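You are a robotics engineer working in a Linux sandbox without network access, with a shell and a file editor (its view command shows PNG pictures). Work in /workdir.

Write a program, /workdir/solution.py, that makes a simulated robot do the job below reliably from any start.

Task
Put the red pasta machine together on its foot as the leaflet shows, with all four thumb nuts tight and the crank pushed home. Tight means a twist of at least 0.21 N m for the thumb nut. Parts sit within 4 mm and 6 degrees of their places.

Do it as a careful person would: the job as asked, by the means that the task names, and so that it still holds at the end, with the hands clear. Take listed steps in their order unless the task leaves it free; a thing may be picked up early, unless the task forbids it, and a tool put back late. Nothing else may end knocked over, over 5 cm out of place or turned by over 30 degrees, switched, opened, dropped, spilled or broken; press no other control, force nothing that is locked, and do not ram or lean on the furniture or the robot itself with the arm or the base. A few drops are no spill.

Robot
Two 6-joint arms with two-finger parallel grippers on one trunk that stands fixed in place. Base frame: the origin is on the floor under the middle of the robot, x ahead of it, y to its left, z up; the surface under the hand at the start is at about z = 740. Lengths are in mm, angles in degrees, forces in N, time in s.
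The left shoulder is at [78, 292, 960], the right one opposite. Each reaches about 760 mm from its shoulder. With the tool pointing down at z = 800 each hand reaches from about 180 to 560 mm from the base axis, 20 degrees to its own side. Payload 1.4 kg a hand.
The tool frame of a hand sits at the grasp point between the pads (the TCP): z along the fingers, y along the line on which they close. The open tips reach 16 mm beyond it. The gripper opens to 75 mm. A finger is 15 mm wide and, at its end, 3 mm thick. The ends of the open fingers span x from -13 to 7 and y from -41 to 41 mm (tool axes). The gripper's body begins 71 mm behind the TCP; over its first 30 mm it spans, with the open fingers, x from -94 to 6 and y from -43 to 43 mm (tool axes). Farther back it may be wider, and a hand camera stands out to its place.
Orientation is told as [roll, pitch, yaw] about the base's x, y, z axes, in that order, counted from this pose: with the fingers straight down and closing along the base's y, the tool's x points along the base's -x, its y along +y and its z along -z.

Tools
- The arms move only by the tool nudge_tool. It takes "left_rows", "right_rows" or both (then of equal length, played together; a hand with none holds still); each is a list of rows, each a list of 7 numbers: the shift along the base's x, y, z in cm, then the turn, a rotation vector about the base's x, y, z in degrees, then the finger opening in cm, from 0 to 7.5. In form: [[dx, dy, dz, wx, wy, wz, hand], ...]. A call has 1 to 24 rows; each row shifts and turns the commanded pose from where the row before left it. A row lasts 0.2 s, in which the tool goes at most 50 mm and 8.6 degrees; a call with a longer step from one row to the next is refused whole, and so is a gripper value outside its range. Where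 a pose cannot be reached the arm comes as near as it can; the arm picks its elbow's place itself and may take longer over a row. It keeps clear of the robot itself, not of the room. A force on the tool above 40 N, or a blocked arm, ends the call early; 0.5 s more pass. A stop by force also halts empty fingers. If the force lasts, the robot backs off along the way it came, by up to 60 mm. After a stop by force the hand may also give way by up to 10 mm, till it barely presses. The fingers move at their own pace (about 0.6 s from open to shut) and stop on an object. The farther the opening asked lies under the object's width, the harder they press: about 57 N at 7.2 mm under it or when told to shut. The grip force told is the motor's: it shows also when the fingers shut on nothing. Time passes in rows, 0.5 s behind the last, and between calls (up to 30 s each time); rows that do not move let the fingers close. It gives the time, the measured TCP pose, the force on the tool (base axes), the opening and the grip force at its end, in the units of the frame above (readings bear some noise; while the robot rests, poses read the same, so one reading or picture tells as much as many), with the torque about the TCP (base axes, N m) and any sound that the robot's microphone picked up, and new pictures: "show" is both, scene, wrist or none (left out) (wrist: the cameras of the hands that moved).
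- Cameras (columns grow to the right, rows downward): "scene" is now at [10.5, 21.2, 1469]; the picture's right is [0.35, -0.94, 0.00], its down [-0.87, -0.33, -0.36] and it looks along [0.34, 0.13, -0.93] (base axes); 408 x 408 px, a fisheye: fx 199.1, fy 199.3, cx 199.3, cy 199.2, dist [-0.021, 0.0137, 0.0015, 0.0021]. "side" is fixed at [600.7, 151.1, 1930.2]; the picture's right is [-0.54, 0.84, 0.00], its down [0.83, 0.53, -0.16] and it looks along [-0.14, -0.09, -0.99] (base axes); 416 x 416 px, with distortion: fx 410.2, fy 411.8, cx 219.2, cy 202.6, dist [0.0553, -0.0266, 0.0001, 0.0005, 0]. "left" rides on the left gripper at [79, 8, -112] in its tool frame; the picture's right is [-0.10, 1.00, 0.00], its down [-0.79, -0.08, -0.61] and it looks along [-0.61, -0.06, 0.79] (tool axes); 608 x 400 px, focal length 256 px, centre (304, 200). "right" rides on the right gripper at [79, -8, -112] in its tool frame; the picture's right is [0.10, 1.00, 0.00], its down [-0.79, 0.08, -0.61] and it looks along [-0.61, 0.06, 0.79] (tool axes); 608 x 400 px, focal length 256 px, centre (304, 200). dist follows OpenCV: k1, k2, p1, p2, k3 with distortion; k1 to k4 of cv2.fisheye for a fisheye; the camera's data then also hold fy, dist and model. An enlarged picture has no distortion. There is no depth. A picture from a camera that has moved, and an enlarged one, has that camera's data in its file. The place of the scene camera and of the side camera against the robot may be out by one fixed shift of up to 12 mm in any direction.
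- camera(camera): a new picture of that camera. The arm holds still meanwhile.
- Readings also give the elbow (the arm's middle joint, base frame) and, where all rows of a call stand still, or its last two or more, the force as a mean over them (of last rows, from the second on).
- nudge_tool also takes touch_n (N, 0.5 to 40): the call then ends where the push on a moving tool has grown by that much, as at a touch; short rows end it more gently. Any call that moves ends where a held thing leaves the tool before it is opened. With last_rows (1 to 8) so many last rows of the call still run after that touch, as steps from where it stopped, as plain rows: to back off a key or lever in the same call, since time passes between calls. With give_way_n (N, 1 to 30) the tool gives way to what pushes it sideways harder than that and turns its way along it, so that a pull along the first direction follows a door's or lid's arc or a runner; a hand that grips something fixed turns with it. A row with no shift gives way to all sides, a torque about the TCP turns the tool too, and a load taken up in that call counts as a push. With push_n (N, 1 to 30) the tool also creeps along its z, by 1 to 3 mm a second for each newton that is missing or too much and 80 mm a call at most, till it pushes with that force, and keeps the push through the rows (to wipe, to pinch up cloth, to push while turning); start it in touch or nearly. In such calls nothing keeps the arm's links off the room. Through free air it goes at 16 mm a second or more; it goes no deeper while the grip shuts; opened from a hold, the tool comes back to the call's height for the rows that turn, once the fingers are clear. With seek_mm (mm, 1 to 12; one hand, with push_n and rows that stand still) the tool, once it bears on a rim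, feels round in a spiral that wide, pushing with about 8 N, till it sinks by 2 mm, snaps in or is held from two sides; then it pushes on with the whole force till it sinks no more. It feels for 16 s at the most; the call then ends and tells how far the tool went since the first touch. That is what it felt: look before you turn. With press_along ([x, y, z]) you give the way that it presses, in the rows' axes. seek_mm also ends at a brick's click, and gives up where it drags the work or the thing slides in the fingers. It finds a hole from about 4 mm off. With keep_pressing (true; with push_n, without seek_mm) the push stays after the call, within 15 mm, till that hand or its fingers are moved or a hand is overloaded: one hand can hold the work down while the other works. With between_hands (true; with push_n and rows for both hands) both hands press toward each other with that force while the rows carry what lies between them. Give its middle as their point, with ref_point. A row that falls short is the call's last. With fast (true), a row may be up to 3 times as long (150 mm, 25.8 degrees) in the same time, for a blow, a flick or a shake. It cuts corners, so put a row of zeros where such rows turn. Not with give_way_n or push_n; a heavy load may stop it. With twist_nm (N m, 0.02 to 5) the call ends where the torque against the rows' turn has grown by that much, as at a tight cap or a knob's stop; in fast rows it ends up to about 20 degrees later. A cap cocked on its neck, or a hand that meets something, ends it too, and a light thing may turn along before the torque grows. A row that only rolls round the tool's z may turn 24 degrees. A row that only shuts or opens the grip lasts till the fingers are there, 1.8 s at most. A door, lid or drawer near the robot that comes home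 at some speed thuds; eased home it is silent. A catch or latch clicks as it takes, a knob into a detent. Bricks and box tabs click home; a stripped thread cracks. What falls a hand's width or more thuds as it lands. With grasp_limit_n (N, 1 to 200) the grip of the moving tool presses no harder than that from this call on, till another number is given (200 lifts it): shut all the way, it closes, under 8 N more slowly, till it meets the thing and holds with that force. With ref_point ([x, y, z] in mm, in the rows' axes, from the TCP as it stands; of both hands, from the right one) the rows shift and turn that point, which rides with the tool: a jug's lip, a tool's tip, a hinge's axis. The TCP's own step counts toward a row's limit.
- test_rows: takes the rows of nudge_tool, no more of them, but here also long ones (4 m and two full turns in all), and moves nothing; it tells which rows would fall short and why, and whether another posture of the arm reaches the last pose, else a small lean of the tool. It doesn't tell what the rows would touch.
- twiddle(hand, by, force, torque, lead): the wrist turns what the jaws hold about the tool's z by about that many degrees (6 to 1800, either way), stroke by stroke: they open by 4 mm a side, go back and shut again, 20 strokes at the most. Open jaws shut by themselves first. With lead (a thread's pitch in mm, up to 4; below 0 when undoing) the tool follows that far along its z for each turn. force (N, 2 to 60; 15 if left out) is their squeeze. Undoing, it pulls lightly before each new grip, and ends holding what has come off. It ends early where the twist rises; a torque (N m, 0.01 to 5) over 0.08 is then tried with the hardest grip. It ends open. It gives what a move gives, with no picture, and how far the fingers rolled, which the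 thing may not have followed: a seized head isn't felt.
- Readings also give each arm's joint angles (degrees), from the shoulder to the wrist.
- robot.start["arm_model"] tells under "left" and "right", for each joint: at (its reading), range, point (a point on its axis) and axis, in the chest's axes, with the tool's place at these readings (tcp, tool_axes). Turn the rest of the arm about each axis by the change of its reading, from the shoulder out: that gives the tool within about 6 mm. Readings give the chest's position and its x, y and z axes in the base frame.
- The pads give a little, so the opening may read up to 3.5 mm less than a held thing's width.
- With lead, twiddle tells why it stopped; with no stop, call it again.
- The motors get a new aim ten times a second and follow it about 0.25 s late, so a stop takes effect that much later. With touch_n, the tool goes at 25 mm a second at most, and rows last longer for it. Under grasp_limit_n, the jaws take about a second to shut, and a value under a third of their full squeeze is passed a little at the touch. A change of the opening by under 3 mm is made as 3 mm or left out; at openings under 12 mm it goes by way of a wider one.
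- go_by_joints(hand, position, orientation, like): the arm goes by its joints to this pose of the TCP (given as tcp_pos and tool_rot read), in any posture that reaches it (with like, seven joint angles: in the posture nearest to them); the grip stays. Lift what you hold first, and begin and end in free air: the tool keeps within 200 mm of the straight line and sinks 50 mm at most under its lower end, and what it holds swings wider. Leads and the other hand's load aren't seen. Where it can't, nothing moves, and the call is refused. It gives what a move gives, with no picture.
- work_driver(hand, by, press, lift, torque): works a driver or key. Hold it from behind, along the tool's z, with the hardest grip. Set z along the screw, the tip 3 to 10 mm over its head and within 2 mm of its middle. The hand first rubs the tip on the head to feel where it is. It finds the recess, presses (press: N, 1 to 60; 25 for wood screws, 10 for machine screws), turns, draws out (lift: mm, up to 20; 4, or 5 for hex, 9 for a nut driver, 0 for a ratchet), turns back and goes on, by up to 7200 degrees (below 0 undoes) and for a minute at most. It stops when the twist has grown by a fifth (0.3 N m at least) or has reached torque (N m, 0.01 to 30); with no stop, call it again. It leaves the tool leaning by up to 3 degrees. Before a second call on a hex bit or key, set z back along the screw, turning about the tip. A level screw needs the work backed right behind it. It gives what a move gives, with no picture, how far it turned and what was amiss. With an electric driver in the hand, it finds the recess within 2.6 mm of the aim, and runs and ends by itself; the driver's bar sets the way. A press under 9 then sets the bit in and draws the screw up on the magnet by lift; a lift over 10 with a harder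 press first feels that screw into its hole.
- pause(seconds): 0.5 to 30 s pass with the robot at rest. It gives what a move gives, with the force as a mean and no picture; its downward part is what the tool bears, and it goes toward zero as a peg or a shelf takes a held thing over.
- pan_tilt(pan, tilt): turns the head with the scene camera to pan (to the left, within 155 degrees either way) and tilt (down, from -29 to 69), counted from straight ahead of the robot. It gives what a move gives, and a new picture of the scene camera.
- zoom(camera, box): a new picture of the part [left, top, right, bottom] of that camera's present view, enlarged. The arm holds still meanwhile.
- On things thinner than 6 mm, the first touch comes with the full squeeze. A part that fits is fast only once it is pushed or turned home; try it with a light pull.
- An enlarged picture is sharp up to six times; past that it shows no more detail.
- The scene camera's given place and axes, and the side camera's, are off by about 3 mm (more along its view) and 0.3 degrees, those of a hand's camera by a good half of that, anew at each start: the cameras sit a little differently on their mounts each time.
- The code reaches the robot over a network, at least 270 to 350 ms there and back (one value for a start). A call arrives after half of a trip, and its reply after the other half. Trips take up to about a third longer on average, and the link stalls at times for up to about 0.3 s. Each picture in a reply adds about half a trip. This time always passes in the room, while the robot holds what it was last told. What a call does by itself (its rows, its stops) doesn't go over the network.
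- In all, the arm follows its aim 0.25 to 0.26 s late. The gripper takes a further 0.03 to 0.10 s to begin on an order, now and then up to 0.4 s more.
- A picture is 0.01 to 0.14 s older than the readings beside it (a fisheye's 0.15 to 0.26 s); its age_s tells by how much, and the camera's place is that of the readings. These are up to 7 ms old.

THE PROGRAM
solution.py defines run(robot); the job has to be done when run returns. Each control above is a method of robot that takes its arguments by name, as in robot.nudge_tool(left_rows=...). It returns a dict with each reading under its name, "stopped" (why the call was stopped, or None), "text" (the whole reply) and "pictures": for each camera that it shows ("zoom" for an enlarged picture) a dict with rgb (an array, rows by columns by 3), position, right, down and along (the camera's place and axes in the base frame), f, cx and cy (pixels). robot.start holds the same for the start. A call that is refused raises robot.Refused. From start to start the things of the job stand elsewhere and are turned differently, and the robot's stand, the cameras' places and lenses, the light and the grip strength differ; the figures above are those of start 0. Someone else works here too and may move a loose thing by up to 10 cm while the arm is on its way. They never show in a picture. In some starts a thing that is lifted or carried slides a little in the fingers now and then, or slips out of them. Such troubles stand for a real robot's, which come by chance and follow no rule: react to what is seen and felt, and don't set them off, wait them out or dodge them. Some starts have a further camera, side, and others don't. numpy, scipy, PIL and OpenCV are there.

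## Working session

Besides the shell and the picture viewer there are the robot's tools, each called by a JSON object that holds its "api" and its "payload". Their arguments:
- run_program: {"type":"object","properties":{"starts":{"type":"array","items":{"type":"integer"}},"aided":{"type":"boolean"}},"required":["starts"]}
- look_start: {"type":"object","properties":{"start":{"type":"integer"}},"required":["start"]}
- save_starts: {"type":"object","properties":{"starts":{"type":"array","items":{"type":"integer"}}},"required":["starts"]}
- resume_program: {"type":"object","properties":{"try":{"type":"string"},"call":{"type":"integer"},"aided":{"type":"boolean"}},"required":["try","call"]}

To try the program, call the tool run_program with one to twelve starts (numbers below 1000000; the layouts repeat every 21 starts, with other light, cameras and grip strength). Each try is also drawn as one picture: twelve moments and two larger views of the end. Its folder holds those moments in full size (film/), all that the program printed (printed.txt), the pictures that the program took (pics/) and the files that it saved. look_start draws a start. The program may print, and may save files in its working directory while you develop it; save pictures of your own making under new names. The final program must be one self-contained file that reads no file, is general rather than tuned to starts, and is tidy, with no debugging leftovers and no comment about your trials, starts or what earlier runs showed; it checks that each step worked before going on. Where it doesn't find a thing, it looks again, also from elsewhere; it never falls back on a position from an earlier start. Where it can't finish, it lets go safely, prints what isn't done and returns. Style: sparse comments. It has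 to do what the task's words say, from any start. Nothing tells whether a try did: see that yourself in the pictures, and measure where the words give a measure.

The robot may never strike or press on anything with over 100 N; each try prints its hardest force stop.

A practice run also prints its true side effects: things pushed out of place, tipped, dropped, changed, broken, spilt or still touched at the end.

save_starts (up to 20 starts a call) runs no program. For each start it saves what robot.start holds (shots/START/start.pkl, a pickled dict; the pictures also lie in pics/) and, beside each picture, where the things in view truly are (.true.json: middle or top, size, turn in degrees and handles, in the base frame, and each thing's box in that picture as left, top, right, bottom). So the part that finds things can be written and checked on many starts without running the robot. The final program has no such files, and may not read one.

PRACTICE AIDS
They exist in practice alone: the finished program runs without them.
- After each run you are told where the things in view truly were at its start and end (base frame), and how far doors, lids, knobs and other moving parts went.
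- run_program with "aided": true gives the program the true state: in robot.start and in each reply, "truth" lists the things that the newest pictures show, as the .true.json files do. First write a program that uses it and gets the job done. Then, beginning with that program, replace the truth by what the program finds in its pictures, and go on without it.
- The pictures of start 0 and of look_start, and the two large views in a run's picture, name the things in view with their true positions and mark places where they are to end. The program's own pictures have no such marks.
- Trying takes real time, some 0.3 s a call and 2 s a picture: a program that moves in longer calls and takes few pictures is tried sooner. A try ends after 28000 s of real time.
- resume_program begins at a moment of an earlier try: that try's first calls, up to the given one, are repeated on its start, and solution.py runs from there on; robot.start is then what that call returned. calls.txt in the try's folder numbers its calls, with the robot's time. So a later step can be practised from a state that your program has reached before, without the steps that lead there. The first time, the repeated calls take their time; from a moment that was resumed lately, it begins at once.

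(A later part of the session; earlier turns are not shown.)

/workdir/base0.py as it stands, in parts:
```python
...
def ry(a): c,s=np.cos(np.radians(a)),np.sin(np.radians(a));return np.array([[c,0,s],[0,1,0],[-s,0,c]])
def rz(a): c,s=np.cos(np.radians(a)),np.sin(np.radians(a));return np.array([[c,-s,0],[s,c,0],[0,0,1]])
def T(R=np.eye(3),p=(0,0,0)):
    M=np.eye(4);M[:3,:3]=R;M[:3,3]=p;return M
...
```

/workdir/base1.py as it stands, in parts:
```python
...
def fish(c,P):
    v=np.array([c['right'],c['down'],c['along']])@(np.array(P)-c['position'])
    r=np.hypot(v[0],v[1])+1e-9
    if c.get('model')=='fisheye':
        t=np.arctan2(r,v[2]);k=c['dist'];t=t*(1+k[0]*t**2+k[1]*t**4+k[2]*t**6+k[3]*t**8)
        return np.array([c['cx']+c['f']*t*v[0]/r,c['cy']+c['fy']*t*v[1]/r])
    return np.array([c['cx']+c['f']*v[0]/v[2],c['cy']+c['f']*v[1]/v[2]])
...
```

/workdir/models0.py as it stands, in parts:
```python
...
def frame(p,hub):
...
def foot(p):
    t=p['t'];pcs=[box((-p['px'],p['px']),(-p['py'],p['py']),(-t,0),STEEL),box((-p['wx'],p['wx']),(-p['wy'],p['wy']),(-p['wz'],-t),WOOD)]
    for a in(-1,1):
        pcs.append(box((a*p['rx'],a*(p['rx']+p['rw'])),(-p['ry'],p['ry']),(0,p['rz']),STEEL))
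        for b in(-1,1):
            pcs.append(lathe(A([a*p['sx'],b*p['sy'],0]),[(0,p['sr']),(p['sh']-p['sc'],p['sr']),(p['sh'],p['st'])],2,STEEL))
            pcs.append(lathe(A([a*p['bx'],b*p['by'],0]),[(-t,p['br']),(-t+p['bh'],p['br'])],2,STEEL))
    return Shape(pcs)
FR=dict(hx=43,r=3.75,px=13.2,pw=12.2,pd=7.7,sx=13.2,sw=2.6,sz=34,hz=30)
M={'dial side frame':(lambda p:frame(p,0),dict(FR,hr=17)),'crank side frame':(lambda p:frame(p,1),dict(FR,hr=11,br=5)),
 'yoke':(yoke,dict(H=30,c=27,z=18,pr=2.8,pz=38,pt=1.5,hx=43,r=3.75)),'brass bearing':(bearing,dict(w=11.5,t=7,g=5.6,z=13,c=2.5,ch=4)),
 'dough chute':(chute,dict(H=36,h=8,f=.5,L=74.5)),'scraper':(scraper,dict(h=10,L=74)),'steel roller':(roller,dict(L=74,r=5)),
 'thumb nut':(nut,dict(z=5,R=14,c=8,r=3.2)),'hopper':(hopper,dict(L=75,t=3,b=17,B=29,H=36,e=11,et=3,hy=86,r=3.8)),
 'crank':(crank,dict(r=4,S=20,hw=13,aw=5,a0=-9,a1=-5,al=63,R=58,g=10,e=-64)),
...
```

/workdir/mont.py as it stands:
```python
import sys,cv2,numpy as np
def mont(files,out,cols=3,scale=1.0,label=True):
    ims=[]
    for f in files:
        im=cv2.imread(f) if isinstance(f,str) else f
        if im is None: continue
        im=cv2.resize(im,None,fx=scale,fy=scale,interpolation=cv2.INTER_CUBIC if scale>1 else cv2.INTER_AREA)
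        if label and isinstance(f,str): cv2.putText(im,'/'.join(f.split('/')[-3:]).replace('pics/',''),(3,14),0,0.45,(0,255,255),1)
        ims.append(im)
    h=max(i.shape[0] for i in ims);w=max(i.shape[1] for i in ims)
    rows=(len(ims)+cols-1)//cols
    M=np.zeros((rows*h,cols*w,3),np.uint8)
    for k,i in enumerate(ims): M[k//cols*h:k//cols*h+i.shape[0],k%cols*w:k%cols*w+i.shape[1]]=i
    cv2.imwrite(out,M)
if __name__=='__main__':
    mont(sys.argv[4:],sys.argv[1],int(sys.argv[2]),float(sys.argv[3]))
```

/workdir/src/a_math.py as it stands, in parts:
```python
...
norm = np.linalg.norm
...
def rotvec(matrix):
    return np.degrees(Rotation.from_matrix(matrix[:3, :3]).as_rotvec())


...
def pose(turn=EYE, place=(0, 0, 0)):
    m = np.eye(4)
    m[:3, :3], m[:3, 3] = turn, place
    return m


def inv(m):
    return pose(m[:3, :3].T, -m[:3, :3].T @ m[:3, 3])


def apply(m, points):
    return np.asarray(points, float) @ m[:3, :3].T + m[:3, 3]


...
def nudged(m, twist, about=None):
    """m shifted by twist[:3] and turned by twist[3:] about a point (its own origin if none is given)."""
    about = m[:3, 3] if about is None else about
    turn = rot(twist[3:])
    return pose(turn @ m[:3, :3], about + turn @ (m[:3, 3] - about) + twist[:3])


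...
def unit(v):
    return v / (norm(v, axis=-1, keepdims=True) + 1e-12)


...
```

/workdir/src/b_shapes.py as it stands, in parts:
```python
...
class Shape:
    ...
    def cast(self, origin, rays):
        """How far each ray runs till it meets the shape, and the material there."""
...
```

View /workdir/v/a.png

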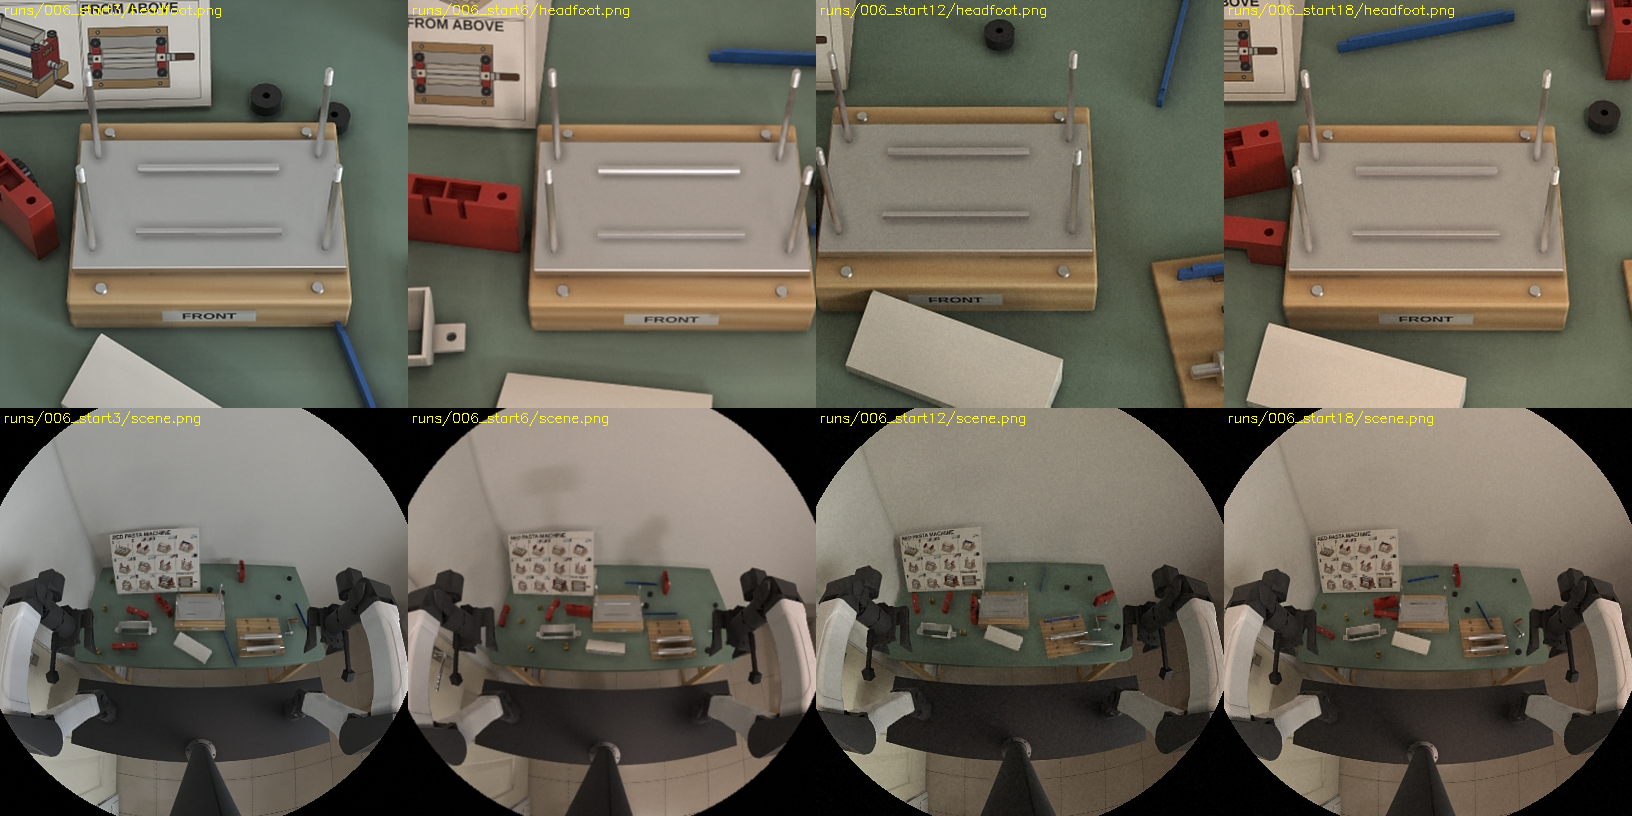

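```bash
cd /workdir; cat > fit0.py <<'E'
from models0 import *
import pickle,glob
np.set_printoptions(precision=2,suppress=True,linewidth=160)
class View:
    def __init__(s,path):
        s.d=d=pickle.load(open(path+'.pkl','rb'));s.bgr=cv2.imread(path+'.png');s.path=path
        R=np.array([d['right'],d['down'],d['along']]).T;u,_,v=np.linalg.svd(R);s.pose=pose(u@v,d['position']);s.f=d['f'];s.c=np.array([d['cx'],d['cy']])-.5
        s.im=cv2.GaussianBlur(np.sqrt(s.bgr.astype(np.float32)/255),(0,0),.7)
    def proj(s,P): return s.f*P[...,:2]/P[...,2:]+s.c
    def back(s,uv,z):
        r=s.pose[:3,:3]@np.r_[(np.array(uv)-s.c)/s.f,1];return s.pose[:3,3]+r*(z-s.pose[2,3])/r[2]
def edges(sh,M,v):
    o=inv(M)[:3,3];to=o-sh.at;a,b=(to*sh.n1).sum(1)>0,(to*sh.n2).sum(1)>0
    i=np.flatnonzero(np.where(sh.crease,a|b,a!=b));d=norm(to[i],axis=1)
    dep,_=sh.cast(o,-to[i]/d[:,None]);i=i[dep>d-.6]
    P=apply(M,sh.at[i]);u=v.proj(P);t=v.proj(P+sh.tangent[i]@M[:3,:3].T*.1)-u
    ok=(u>3).all(1)&(u<np.array(v.bgr.shape[1::-1])-4).all(1)&(norm(t,axis=1)>.02*v.f/P[:,2]);t=unit(t)
    return i[ok],P[ok],u[ok],np.c_[t[:,1],-t[:,0]][ok]
def profile(v,u,n,R):
    s=np.arange(-R-1,R+2);t=np.c_[-n[:,1],n[:,0]];c=0
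    for k in(-1.5,0,1.5):
        g=(u[:,None]+n[:,None]*s[:,None]+k*t[:,None]).astype(np.float32);c=c+cv2.remap(v.im,g[...,0],g[...,1],cv2.INTER_LINEAR,borderMode=cv2.BORDER_REPLICATE)/3
    return norm(c[:,2:]-c[:,:-2],axis=2)
def peaks(g,K=3):
    R=g.shape[1]//2;m=np.where((g[:,1:-1]>g[:,2:])&(g[:,1:-1]>=g[:,:-2]),g[:,1:-1],0);j=np.argsort(-m,1)[:,:K];r=np.arange(len(g))[:,None]
    a,b,c=g[r,j],g[r,j+1],g[r,j+2];s=m[r,j]
    return j+1-R+np.clip(.5*(a-c)/(a-2*b+c-1e-9),-.5,.5),s**2/(s**2+.03**2)
def jac(v,P,n,c):
    g=np.c_[n*v.f/P[:,2:],-(n*P[:,:2]).sum(1)*v.f/P[:,2]**2];return np.c_[g,np.radians(np.cross(P-c,g))]
def coarse(sh,M,v,rad,turns=(-4,-2,0,2,4),scales=(1,)):
    k=3;im=cv2.resize(v.im,None,fx=1/k,fy=1/k,interpolation=cv2.INTER_AREA);gx=cv2.Sobel(im,-1,1,0);gy=cv2.Sobel(im,-1,0,1)
    a=(gx*gx-gy*gy).sum(2);b=(2*gx*gy).sum(2);m=np.hypot(a,b)+.15**2;F=cv2.GaussianBlur(np.dstack([a/m,b/m]),(0,0),.8);r=rad//k
    F=cv2.copyMakeBorder(F,r,r,r,r,cv2.BORDER_CONSTANT);best=(-1e9,)
    c=apply(M,sh.middle)
    for t in turns:
      for sc in scales:
        N=nudged(M,np.r_[c*(sc-1),M[:3,2]*t if sh.radius<150 else unit(c)*t],c);i,P,u,n=edges(sh,N,v);K=np.zeros((*im.shape[:2],2),np.float32);w=((u+.5)/k-.5).round().astype(int).clip(0,np.array(im.shape[1::-1])-1)
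        np.add.at(K,(w[:,1],w[:,0]),np.c_[n[:,0]**2-n[:,1]**2,2*n[:,0]*n[:,1]]*sh.length[i,None]);S=cv2.matchTemplate(F,K,cv2.TM_CCORR)/sh.length[i].sum();_,s,_,l=cv2.minMaxLoc(S)
        if s>best[0]: best=(s,N,(np.array(l)-r)*k)
    s,N,d=best;c=apply(N,sh.middle);c2=np.r_[(v.proj(c)+d-v.c)/v.f,1];ax=np.cross(unit(c),unit(c2))
    return nudged(N,np.r_[0,0,0,np.degrees(ax)],np.zeros(3)),s
def refine(sh,M,v,Rs=(14,8,5,4)):
    for R in Rs:
        i,P,u,n=edges(sh,M,v);t,s=peaks(profile(v,u,n,R));c=apply(M,sh.middle);J=jac(v,P,n,c);x=np.zeros(6)
        for sig in np.geomspace(R/2,max(.8,R/6),6):
            e=t-(J@x)[:,None];w=s*np.exp(-.5*(e/sig)**2);w/=w.sum(1,keepdims=True)+.1;W=w.sum(1)
            x=np.linalg.solve(J.T@(J*W[:,None])+np.diag([.01,.01,.01,.3,.3,.3])*sig**2,J.T@(w*t).sum(1))
        M=nudged(M,x,c)
    return M,W.mean(),(i,P,u,n,J,W,(w*t).sum(1)/(W+1e-9))
def draw(sh,M,v,k=1):
    im=cv2.resize(v.bgr,None,fx=k,fy=k,interpolation=cv2.INTER_CUBIC)
    for p in edges(sh,M,v)[2]: cv2.circle(im,tuple(((p+.5)*k*8-4).astype(int)),6,(255,255,0),-1,cv2.LINE_AA,3)
    return im
def dims(f,p,items,free,iters=6,Rs=(8,5)):
    p=dict(p)
    for it in range(iters):
        sh=f(p);D=[]
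        for k in free:
            s2=f({**p,k:p[k]+1e-3})
            if len(s2.at)==len(sh.at) and abs(s2.at-sh.at).max()<.01: D.append((s2.at-sh.at)/1e-3);continue
            from scipy.spatial import cKDTree
            d,j=cKDTree(np.c_[s2.at,abs(s2.tangent)]).query(np.c_[sh.at,abs(sh.tangent)]);dd=(s2.at[j]-sh.at);dd-=sh.tangent*(dd*sh.tangent).sum(1)[:,None];dd[norm(dd,axis=1)>.01]=0;D.append(dd/1e-3)
        D=np.array(D);H=np.eye(len(free))*2.;b=np.zeros(len(free));qs=[]
        for item in items:
            v,M=item;item[1],q,(i,P,u,n,J,W,t)=refine(sh,M,v,Rs if it<iters-2 else (4,));qs.append(q)
            K=np.einsum('kij,ij->ik',D[:,i]@M[:3,:3].T,J[:,:3]);A_=J.T@(J*W[:,None])+np.eye(6)*.01;K=K-J@np.linalg.solve(A_,J.T@(K*W[:,None]))
            H+=K.T@(K*W[:,None]);b+=K.T@(W*t)
        x=np.linalg.solve(H,b)
        for k,d in zip(free,x): p[k]+=d
    print({k:round(float(p[k]),2) for k in free},'last',abs(x).max().round(2),'q',np.array(qs))
    return p
E
python3 - <<'E'
from fit0 import *
v=View('runs/006_start3/headfoot')
for z in (775,780,785,790):
    print(z,[v.back(p,z)[:2] for p in[(98,155),(320,155),(93,247),(327,247),(80,141),(335,141),(347,267),(73,267)]])
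print([v.back(p,740)[:2] for p in[(69,326),(349,326)]])
for z in (775,780): print([v.back(p,z)[:2] for p in[(79,124),(337,123),(351,300),(67,300),(110,133),(306,132),(101,288),(318,288)]])
for z in (880,890,900):print(z,[v.back(p,z)[:2] for p in[(89,70),(330,69),(80,166),(339,166)]])
print([v.back(p,788)[:2] for p in[(138,166),(279,166), (136,231),(282,231)]])
E
```

```text
775 [array([567.32,  84.78]), array([566.98, -94.45]), array([479.7 ,  83.91]), array([479.35, -94.35]), array([581.61, 100.2 ]), array([ 581.21, -107.55]), array([ 461.57, -108.24]), array([461.97,  97.97])]
780 [array([563.56,  84.18]), array([563.22, -93.78]), array([476.55,  83.32]), array([476.21, -93.69]), array([577.75,  99.5 ]), array([ 577.36, -106.8 ]), array([ 458.55, -107.48]), array([458.95,  97.28])]
785 [array([559.8 ,  83.58]), array([559.46, -93.12]), array([473.41,  82.73]), array([473.07, -93.02]), array([573.89,  98.79]), array([ 573.5 , -106.04]), array([ 455.54, -106.72]), array([455.93,  96.59])]
790 [array([556.04,  82.99]), array([555.71, -92.46]), array([470.27,  82.14]), array([469.93, -92.36]), array([570.03,  98.09]), array([ 569.64, -105.28]), array([ 452.52, -105.96]), array([452.91,  95.9 ])]
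[array([430.67, 102.37]), array([ 430.26, -111.1 ])]
[array([599.29, 102.13]), array([ 599.93, -110.51]), array([ 433.19, -109.03]), array([433.59, 100.51]), array([589.83,  76.15]), array([590.56, -84.43]), array([443.74,  75.96]), array([443.43, -85.3 ])]
[array([595.3 , 101.42]), array([ 595.94, -109.73]), array([ 430.37, -108.27]), array([430.77,  99.81]), array([585.92,  75.61]), array([586.64, -83.84]), array([440.85,  75.42]), array([440.54, -84.71])]
880 [array([565.78,  82.92]), array([566.4 , -92.65]), array([478.99,  84.03]), array([478.65, -92.91])]
890 [array([556.98,  81.55]), array([557.6 , -91.12]), array([471.63,  82.64]), array([471.29, -91.37])]
900 [array([548.18,  80.18]), array([548.79, -89.6 ]), array([464.26,  81.25]), array([463.93, -89.84])]
[array([546.66,  51.17]), array([546.45, -59.79]), array([485.72,  50.7 ]), array([485.51, -59.57])]
```

```bash
cd /workdir; cat > fit1.py <<'E'
from fit0 import *
from mont import mont
import sys
YAW={'dial side frame':-90,'crank side frame':90,'yoke':90,'brass bearing':90,'dough chute':90,'scraper':90,'steel roller':90,'thumb nut':0,'hopper':90}
def start(name,sh,t,flip):
    if name=='crank': R=rz(t['yaw']+90)@ry(90 if flip else -90)
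    else: R=rz(t['yaw']+YAW[name]+180*flip)
    return pose(R,np.array(t['centre'])-R@sh.middle)
def load(name,sh):
    items=[]
    for fn in sorted(glob.glob(f'runs/005_*/{name.replace(" ","_")}?.png')):
        v=View(fn[:-4]);res=[]
        for flip in (0,1) if name in('dial side frame','crank side frame','dough chute','crank') else (0,):
            M,s=coarse(sh,inv(v.pose)@start(name,sh,v.d['t'],flip),v,150,scales=(.97,1,1.03));M,q,_=refine(sh,M,v);res.append((q,flip,M))
        q,flip,M=max(res,key=lambda r:r[0]);print(flip,round(q,2),end='; ');items.append([v,M])
    return items
if __name__=='__main__':
  for name in sys.argv[1:]:
    f,p=M[name];print(name);items=load(name,f(p));print()
    free=[k for k in p if not(name=='brass bearing' and k=='w') and not (name=='thumb nut' and k=='R') and not(name=='dough chute' and k in'L')]
    p=dims(f,p,items,free);sh=f(p)
    mont([draw(sh,m,v) for v,m in items][:6],'v/'+name.replace(' ','_')+'.png',3,1)
E
time python3 fit1.py 'dial side frame' 'crank side frame' yoke 'brass bearing' 'dough chute' scraper 'steel roller' 'thumb nut' hopper crank; python3 mont.py v/a.png 1 0.8 v/crank_side_frame.png v/yoke.png v/brass_bearing.png
```

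```text
dial side frame
1 0.82; 1 0.84; 1 0.76; 1 0.81; 1 0.84; 1 0.81; 1 0.76; 1 0.8; 
{'hx': 43.32, 'r': 3.62, 'px': 13.6, 'pw': 12.31, 'pd': 7.7, 'sx': 13.63, 'sw': 2.78, 'sz': 35.11, 'hz': 29.09, 'hr': 16.03} last 0.23 q [0.88 0.86 0.84 0.86 0.87 0.86 0.82 0.85]
crank side frame
1 0.85; 1 0.85; 1 0.85; 1 0.83; 1 0.72; 1 0.8; 1 0.77; 
{'hx': 43.22, 'r': 3.52, 'px': 13.57, 'pw': 12.22, 'pd': 7.56, 'sx': 13.55, 'sw': 2.76, 'sz': 33.83, 'hz': 29.86, 'hr': 11.24, 'br': 5.45} last 0.0 q [0.88 0.86 0.86 0.88 0.76 0.82 0.79]
yoke
0 0.88; 0 0.84; 0 0.81; 0 0.81; 0 0.83; 0 0.78; 0 0.84; 0 0.76; 
{'H': 31.44, 'c': 26.71, 'z': 20.82, 'pr': 2.95, 'pz': 37.95, 'pt': 1.65, 'hx': 43.12, 'r': 3.6} last 0.01 q [0.89 0.87 0.85 0.88 0.84 0.87 0.88 0.87]
brass bearing
0 0.76; 0 0.77; 0 0.71; 0 0.74; 0 0.79; 0 0.75; 0 0.7; 0 0.79; 
{'t': 6.96, 'g': 5.55, 'z': 11.2, 'c': 1.94, 'ch': 3.21} last 0.29 q [0.85 0.84 0.82 0.86 0.82 0.79 0.8  0.83]
dough chute
0 0.88; 0 0.9; 0 0.79; 0 0.79; 0 0.87; 0 0.81; 0 0.89; 0 0.84; 
{'H': 35.2, 'h': 9.29, 'f': 1.26} last 0.31 q [0.87 0.9  0.77 0.74 0.89 0.9  0.9  0.87]
scraper
0 0.87; 0 0.84; 0 0.87; 0 0.86; 0 0.5; 0 0.88; 0 0.88; 0 0.84; 
{'h': 11.26, 'L': 72.9} last 0.03 q [0.89 0.85 0.89 0.88 0.52 0.89 0.9  0.89]
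steel roller
0 0.85; 0 0.88; 0 0.85; 0 0.88; 0 0.88; 0 0.89; 0 0.9; 0 0.88; 
{'L': 73.81, 'r': 4.86} last 0.0 q [0.86 0.89 0.86 0.88 0.88 0.89 0.9  0.89]
thumb nut
0 0.86; 0 0.82; 0 0.85; 0 0.88; 
{'z': 4.66, 'c': 8.0, 'r': 3.28} last 0.0 q [0.86 0.84 0.85 0.89]
hopper
0 0.75; 0 0.77; 0 0.82; 0 0.76; 0 0.8; 0 0.81; 0 0.79; 0 0.81; 
{'L': 74.83, 't': 2.85, 'b': 16.63, 'B': 29.49, 'H': 36.86, 'e': 10.58, 'et': 4.65, 'hy': 86.3, 'r': 3.76} last 0.26 q [0.8  0.85 0.85 0.82 0.81 0.83 0.8  0.8 ]
crank
0 0.65; 0 0.61; 0 0.65; 0 0.65; 
{'r': 4.03, 'S': 20.29, 'hw': 14.02, 'aw': 5.71, 'a0': -9.85, 'a1': -5.18, 'al': 63.04, 'R': 58.37, 'g': 9.56, 'e': -64.77} last 0.04 q [0.8  0.77 0.77 0.78]
real	0m18.517s
user	0m18.487s
sys	0m0.147s
```

View /workdir/v/a.png

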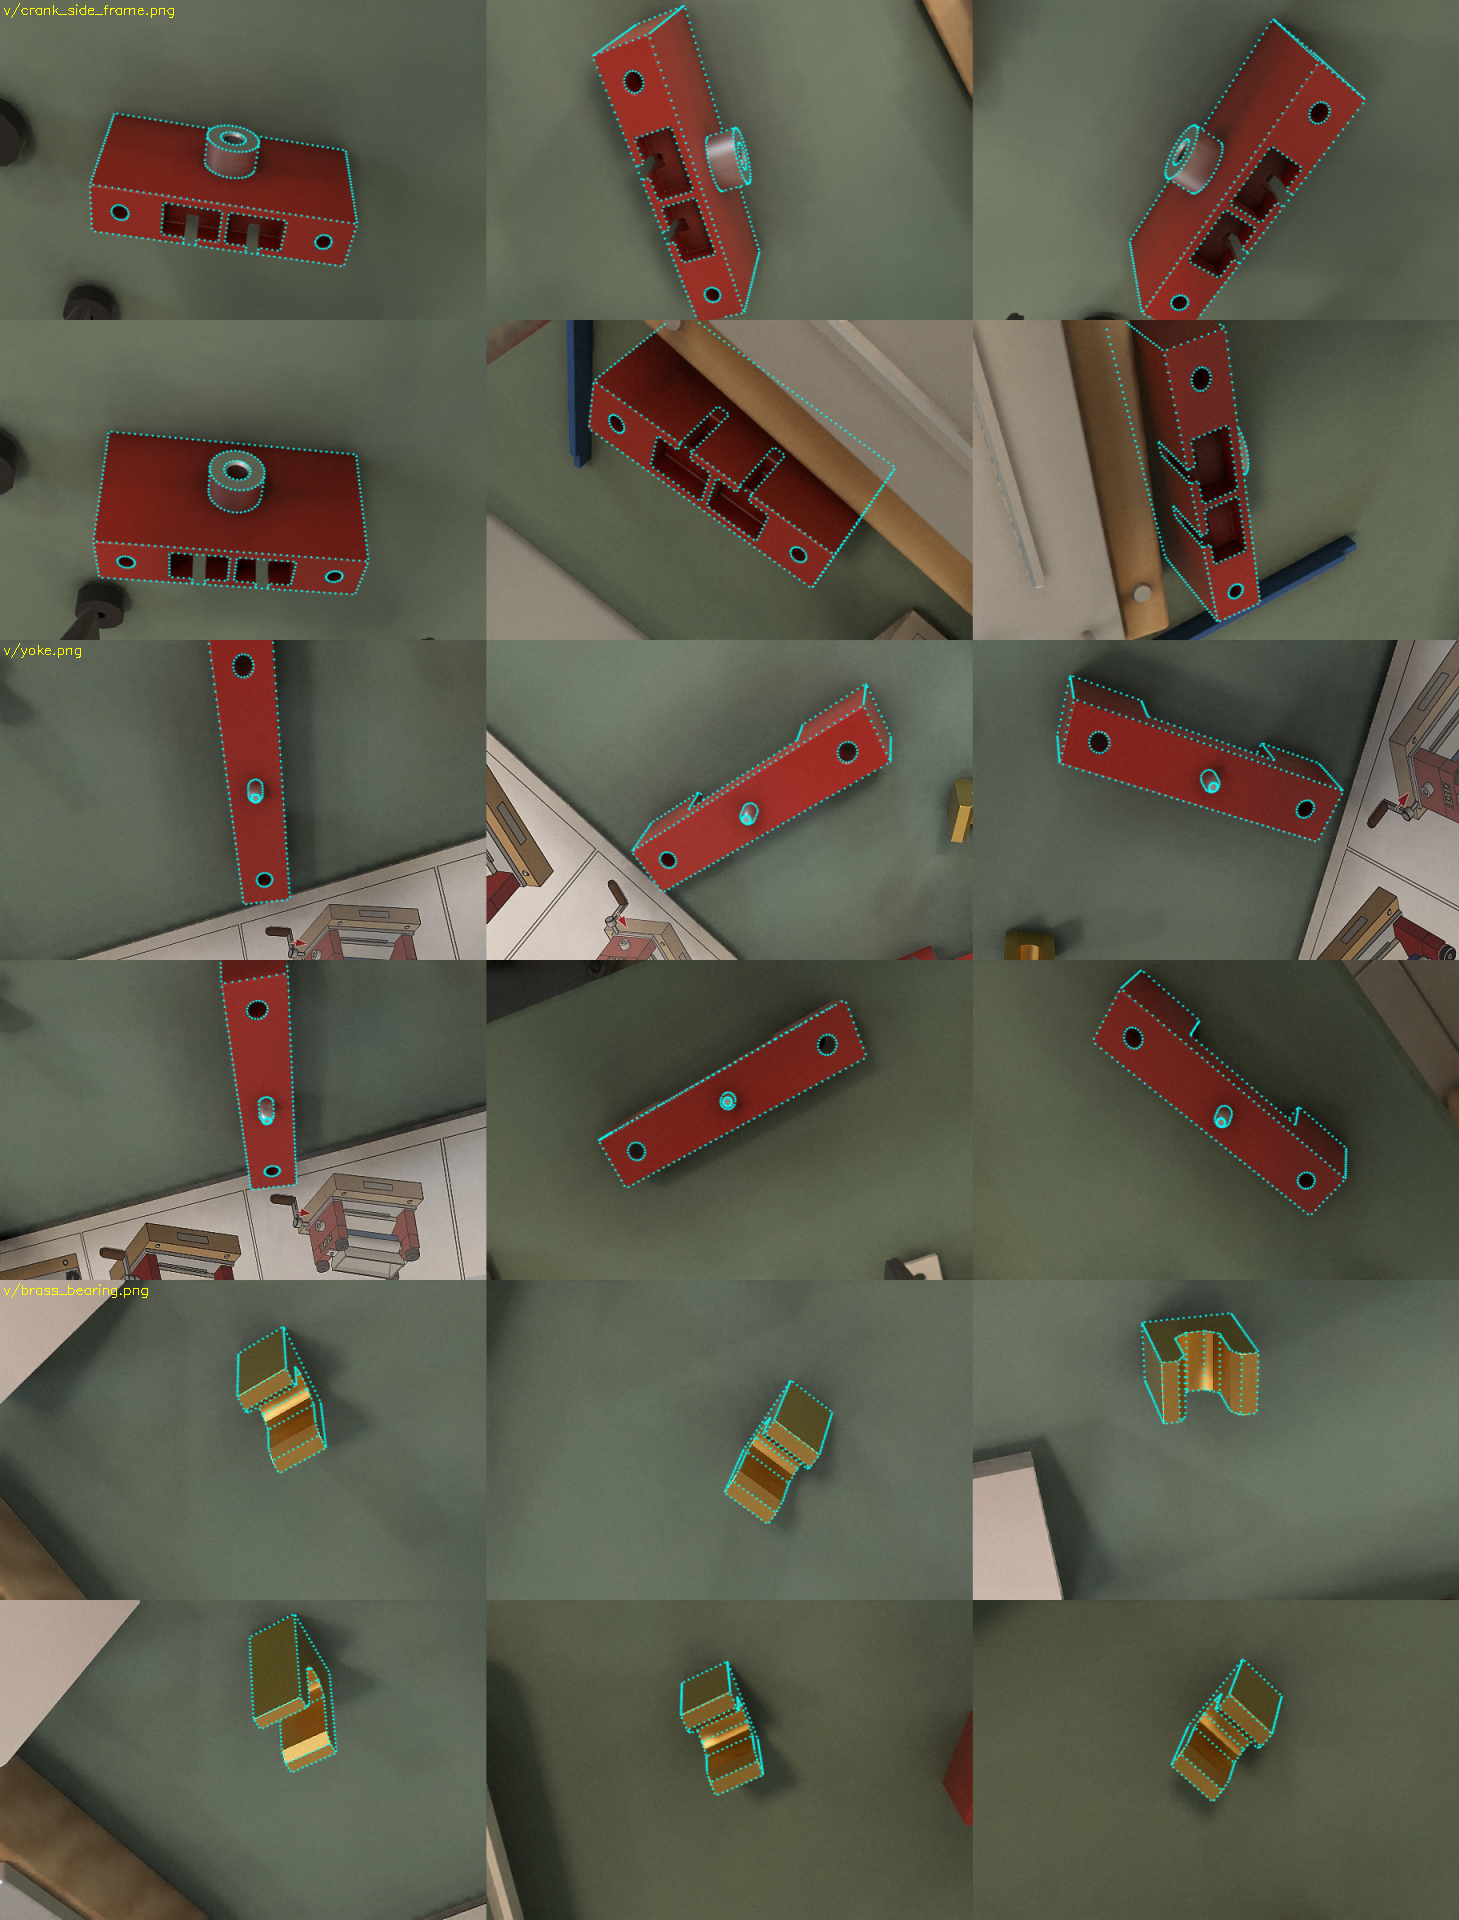

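```bash
cd /workdir; cat > fit2.py <<'E'
from fit0 import *
from mont import mont
f,p=M['foot'];p.update(t=4,px=59,py=101,wx=82,wy=104,wz=44,rx=28,rw=4,ry=55,rz=4,sx=43,sy=86,sr=3,sh=106,sc=3,st=1.2,bx=72,by=80,br=4.5,bh=1.5)
sh=f(p);items=[];head={}
for s,(x,y) in {3:(516,-5),6:(516,-40),12:(520,40),18:(516,0)}.items():
    v=View(f'runs/006_start{s}/headfoot');m,sc=coarse(sh,inv(v.pose)@pose(EYE,(x,y,785)),v,90,turns=(0,));m,q,_=refine(sh,m,v);items.append([v,m]);head[s]=v.pose@m;print(s,head[s][:3,3],rotvec(head[s]),q)
    for fn in sorted(glob.glob(f'runs/006_start{s}/cal_*.png')):
        v=View(fn[:-4]);m,sc=coarse(sh,inv(v.pose)@pose(EYE,head[s][:3,3]),v,60,turns=(-3,0,3),scales=(.98,1.02));m,q,_=refine(sh,m,v,(8,6,4))
        print(round(q,2),end=' ');items.append([v,m])
    print()
sel=items[::2]
p=dims(f,p,sel,[k for k in p if k not in('sy',)],iters=7,Rs=(6,4));sh=f(p)
for it in items: it[1],q,_=refine(sh,it[1],it[0],(6,4,3));it.append(q)
pickle.dump((p,[(v.path,m,q) for v,m,q in items]),open('footfit.pkl','wb'))
mont([draw(sh,m,v) for v,m,q in items[1:100:17]],'v/foot.png',3,1)
E
time python3 fit2.py; python3 - <<'E'
import cv2,numpy as np
L=[cv2.imread(f'/workdir/v/{n}.png') for n in('foot','dough_chute','hopper','crank')]
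cv2.imwrite('/workdir/v/a.png',np.vstack([L[0]]+[i[:400] for i in L[1:]]))
E
```

```text
3 [509.32  -3.92 791.38] [-0.18 -0.15  0.01] 0.6718165782307596
0.72 0.74 0.71 0.8 0.68 0.71 0.8 0.69 0.69 0.78 0.67 0.72 0.71 0.67 0.79 0.69 0.7 0.72 0.7 0.73 0.76 0.73 0.73 0.68 0.77 0.7 0.73 0.76 
6 [503.05 -43.53 796.97] [-0.06  0.27  0.05] 0.6876250998035888
0.72 0.62 0.6 0.74 0.66 0.72 0.64 0.55 0.74 0.68 0.7 0.7 0.59 0.68 0.68 0.63 0.68 0.7 0.69 0.55 0.74 0.67 0.65 0.69 0.65 0.66 0.73 0.61 
12 [518.52  47.81 799.57] [ 0.06 -0.62 -0.04] 0.6956696878298984
0.68 0.72 0.69 0.81 0.6 0.66 0.77 0.68 0.66 0.79 0.59 0.66 0.71 0.68 0.78 0.72 0.7 0.66 0.66 0.74 0.67 0.71 0.68 0.7 0.77 0.69 0.7 0.72 
18 [505.64   1.19 793.12] [-0.05  0.23 -0.04] 0.6893068689424623
0.73 0.65 0.73 0.81 0.7 0.65 0.81 0.61 0.71 0.78 0.65 0.7 0.65 0.7 0.77 0.65 0.66 0.69 0.66 0.69 0.73 0.68 0.69 0.66 0.75 0.67 0.72 0.71 
{'t': 6.58, 'px': 58.97, 'py': 100.54, 'wx': 82.06, 'wy': 102.84, 'wz': 47.81, 'rx': 28.22, 'rw': 3.75, 'ry': 54.54, 'rz': 1.59, 'sx': 42.52, 'sr': 2.71, 'sh': 103.44, 'sc': 2.92, 'st': 0.38, 'bx': 72.1, 'by': 79.07, 'br': 3.71, 'bh': 0.85} last 0.13 q [0.75 0.79 0.83 0.81 0.78 0.81 0.76 0.79 0.8  0.82 0.77 0.82 0.79 0.79 0.78 0.79 0.8  0.76 0.8  0.81 0.8  0.68 0.81 0.77 0.77 0.76 0.76 0.8  0.76 0.77 0.76
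 0.83 0.76 0.79 0.82 0.74 0.83 0.77 0.8  0.76 0.81 0.81 0.74 0.79 0.77 0.81 0.79 0.85 0.81 0.81 0.67 0.83 0.78 0.76 0.76 0.8  0.81 0.76]
real	0m47.772s
user	1m13.513s
sys	0m0.841s
```

View /workdir/v/a.png

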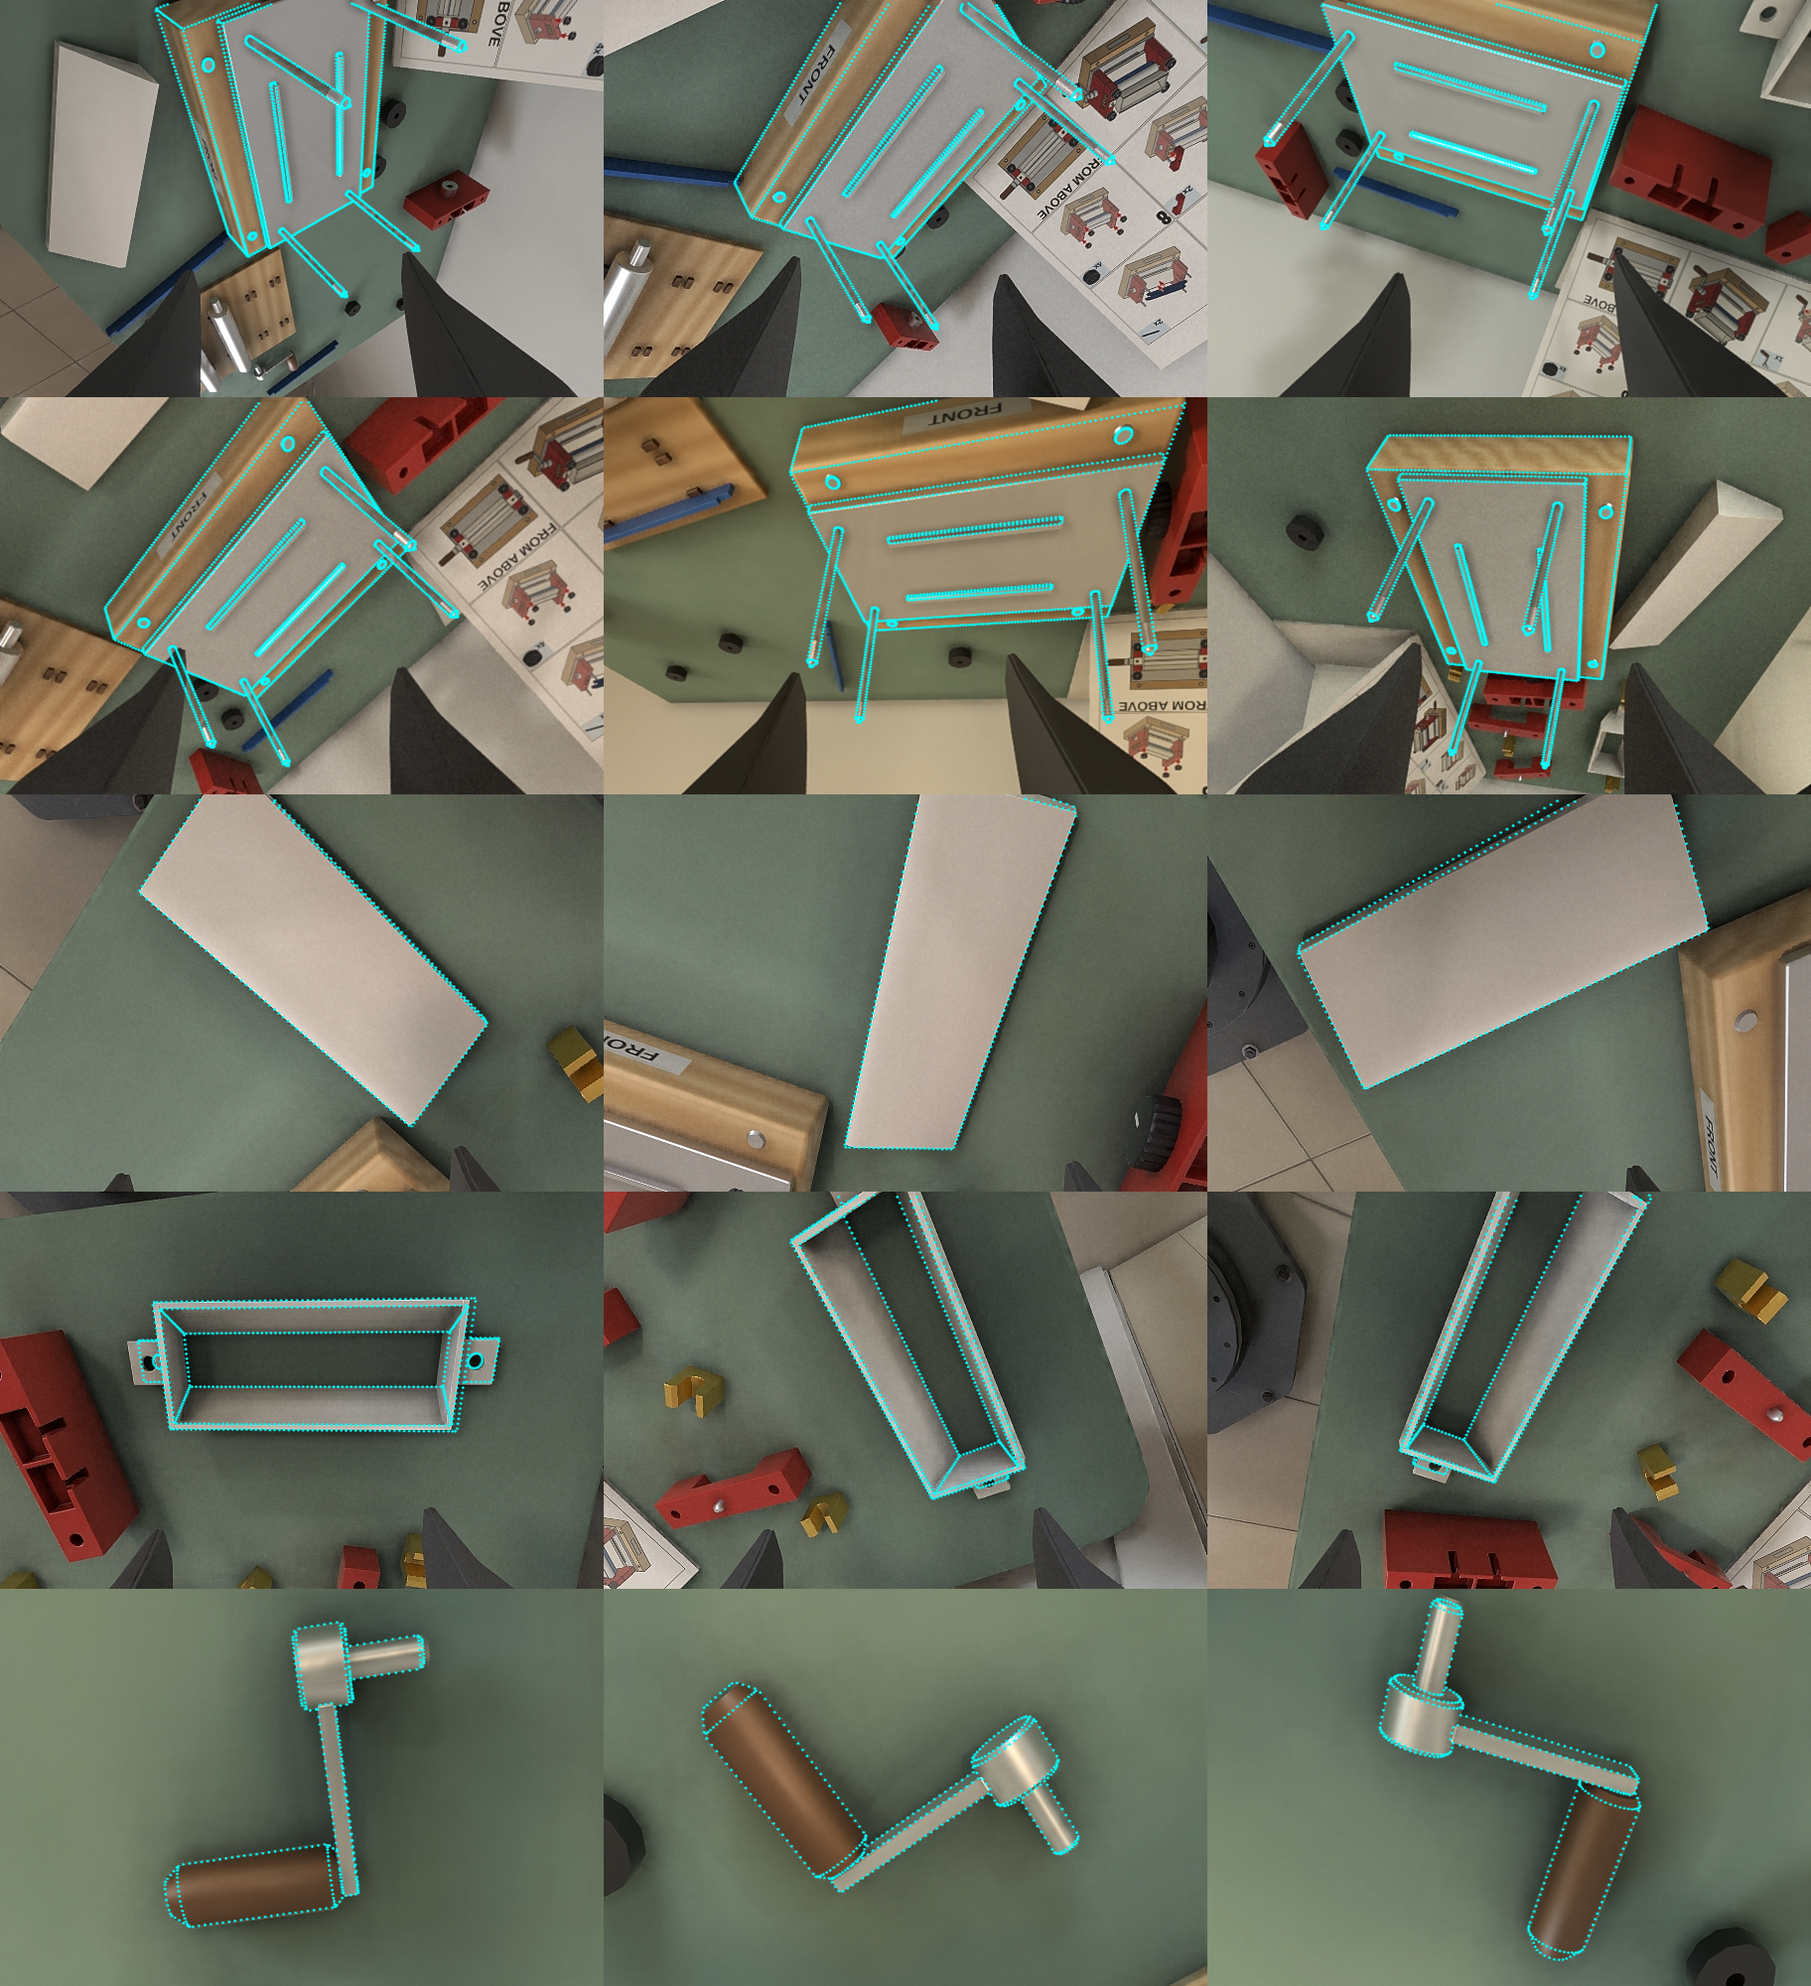

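```bash
cd /workdir; export OMP_NUM_THREADS=1 OPENBLAS_NUM_THREADS=1; cat > fit3.py <<'E'
from fit1 import *
f,p=M['hopper'];p.update(L=72.5,t=3,b=16,B=29,H=36,e=10.5,et=4,hy=87)
items=load('hopper',f(p));p=dims(f,p,items,list(p),iters=8,Rs=(10,5));sh=f(p);ims=[draw(sh,m,v) for v,m in items][:6]
f,p=M['dough chute'];p.update(h=9,f=.2)
items=load('dough chute',f(p));p=dims(f,p,items,['H','h'],iters=6)
f,p=M['crank'];p.update({'r': 4.03, 'S': 21.5, 'hw': 14.02, 'aw': 5.71, 'a0': -9.85, 'a1': -5.18, 'al': 63.04, 'R': 58.37, 'g': 9.56, 'e': -64.5})
items=load('crank',f(p));p=dims(f,p,items,[k for k in p if k!='R'],iters=6)
# pocket floor
def fr(p):
    sh=frame(p,0);lines=[]
    for s in(-1,1):
        a,b,w=s*(p['px']-p['pw']),s*(p['px']+p['pw']),p['pd']
    return sh
f,p=M['dial side frame'];items=load('dial side frame',f(dict(p,hx=43.1,r=3.6,px=13.5,pw=12.1,pd=7.6,sx=13.5,sw=2.75,hr=16)))
for v,m in items[:3]:
    im=v.bgr.copy()
    for z,col in((52,(0,255,0)),(50,(255,255,0)),(48,(0,255,255))):
        for s in(-1,1):
            for a in(1.4,25.6):
                for b in(-7.6,7.6):
                    cv2.circle(im,tuple((v.proj(apply(m,(s*a,b,z)))*8).astype(int)),6,col,-1,cv2.LINE_AA,3)
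    c=v.proj(apply(m,(0,0,58))).astype(int);im=cv2.resize(cv2.getRectSubPix((255*(im/255.)**.6).astype(np.uint8),(243,160),tuple(map(float,c))),(608,400),interpolation=cv2.INTER_CUBIC);ims.append(im)
mont(ims[:3]+ims[6:],'v/a.png',3,1)
p,L=pickle.load(open('footfit.pkl','rb'));f=M['foot'][0];k=43/p['sx'];p={a:b*k for a,b in p.items()};p.update(rz=3,st=1)
items=[[View(a),pose(m[:3,:3],m[:3,3]*k)] for a,m,q in L];p=dims(f,p,items[1::2],[k for k in p if k!='sx'],iters=5,Rs=(4,3));sh=f(p)
for it in items: it[1],q,_=refine(sh,it[1],it[0],(4,3));it.append(q)
pickle.dump((p,[(v.path,m,q) for v,m,q in items]),open('footfit2.pkl','wb'))
print([(v.pose@m)[:3,3] for v,m,q in items if 'head' in v.path])
E
python3 fit3.py
```

```text
0 0.78; 0 0.83; 0 0.82; 0 0.81; 0 0.8; 0 0.81; 0 0.75; 0 0.8; {'L': 72.75, 't': 2.85, 'b': 16.41, 'B': 29.13, 'H': 35.49, 'e': 10.27, 'et': 2.68, 'hy': 88.58, 'r': 4.13} last 0.09 q [0.81 0.85 0.85 0.82 0.81 0.82 0.8  0.8 ]
0 0.87; 0 0.9; 0 0.86; 0 0.82; 0 0.88; 0 0.87; 0 0.89; 0 0.85; {'H': 34.96, 'h': 10.5} last 0.0 q [0.87 0.9  0.9  0.89 0.89 0.9  0.9  0.89]
0 0.82; 0 0.78; 0 0.78; 0 0.78; {'r': 4.01, 'S': 21.44, 'hw': 14.06, 'aw': 5.61, 'a0': -9.87, 'a1': -5.18, 'al': 63.14, 'g': 9.61, 'e': -64.57} last 0.01 q [0.82 0.79 0.78 0.78]
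1 0.86; 1 0.86; 1 0.81; 1 0.84; 1 0.87; 1 0.84; 1 0.83; 1 0.85; {'t': 6.5, 'px': 59.78, 'py': 101.68, 'wx': 82.99, 'wy': 103.88, 'wz': 48.12, 'rx': 27.86, 'rw': 3.77, 'ry': 54.82, 'rz': 3.9, 'sy': 86.85, 'sr': 2.75, 'sh': 104.36, 'sc': 2.88, 'st': 0.32, 'bx': 72.91, 'by': 79.87, 'br': 3.77, 'bh': 0.8} last 0.38 q [0.79 0.81 0.77 0.84 0.8  0.75 0.81 0.84 0.82 0.81 0.77 0.82 0.83 0.78 0.75 0.8  0.82 0.8  0.68 0.82 0.79 0.77 0.74 0.77 0.74 0.77 0.75 0.76 0.73 0.78 0.78
 0.77 0.83 0.81 0.81 0.79 0.81 0.77 0.79 0.77 0.81 0.82 0.77 0.8  0.81 0.84 0.81 0.72 0.83 0.8  0.81 0.78 0.78 0.74 0.79 0.76 0.79 0.78]
[array([512.31,  -4.17, 789.53]), array([506.54, -43.89, 794.31]), array([522.44,  47.8 , 796.24]), array([508.88,   0.9 , 790.81])]
```

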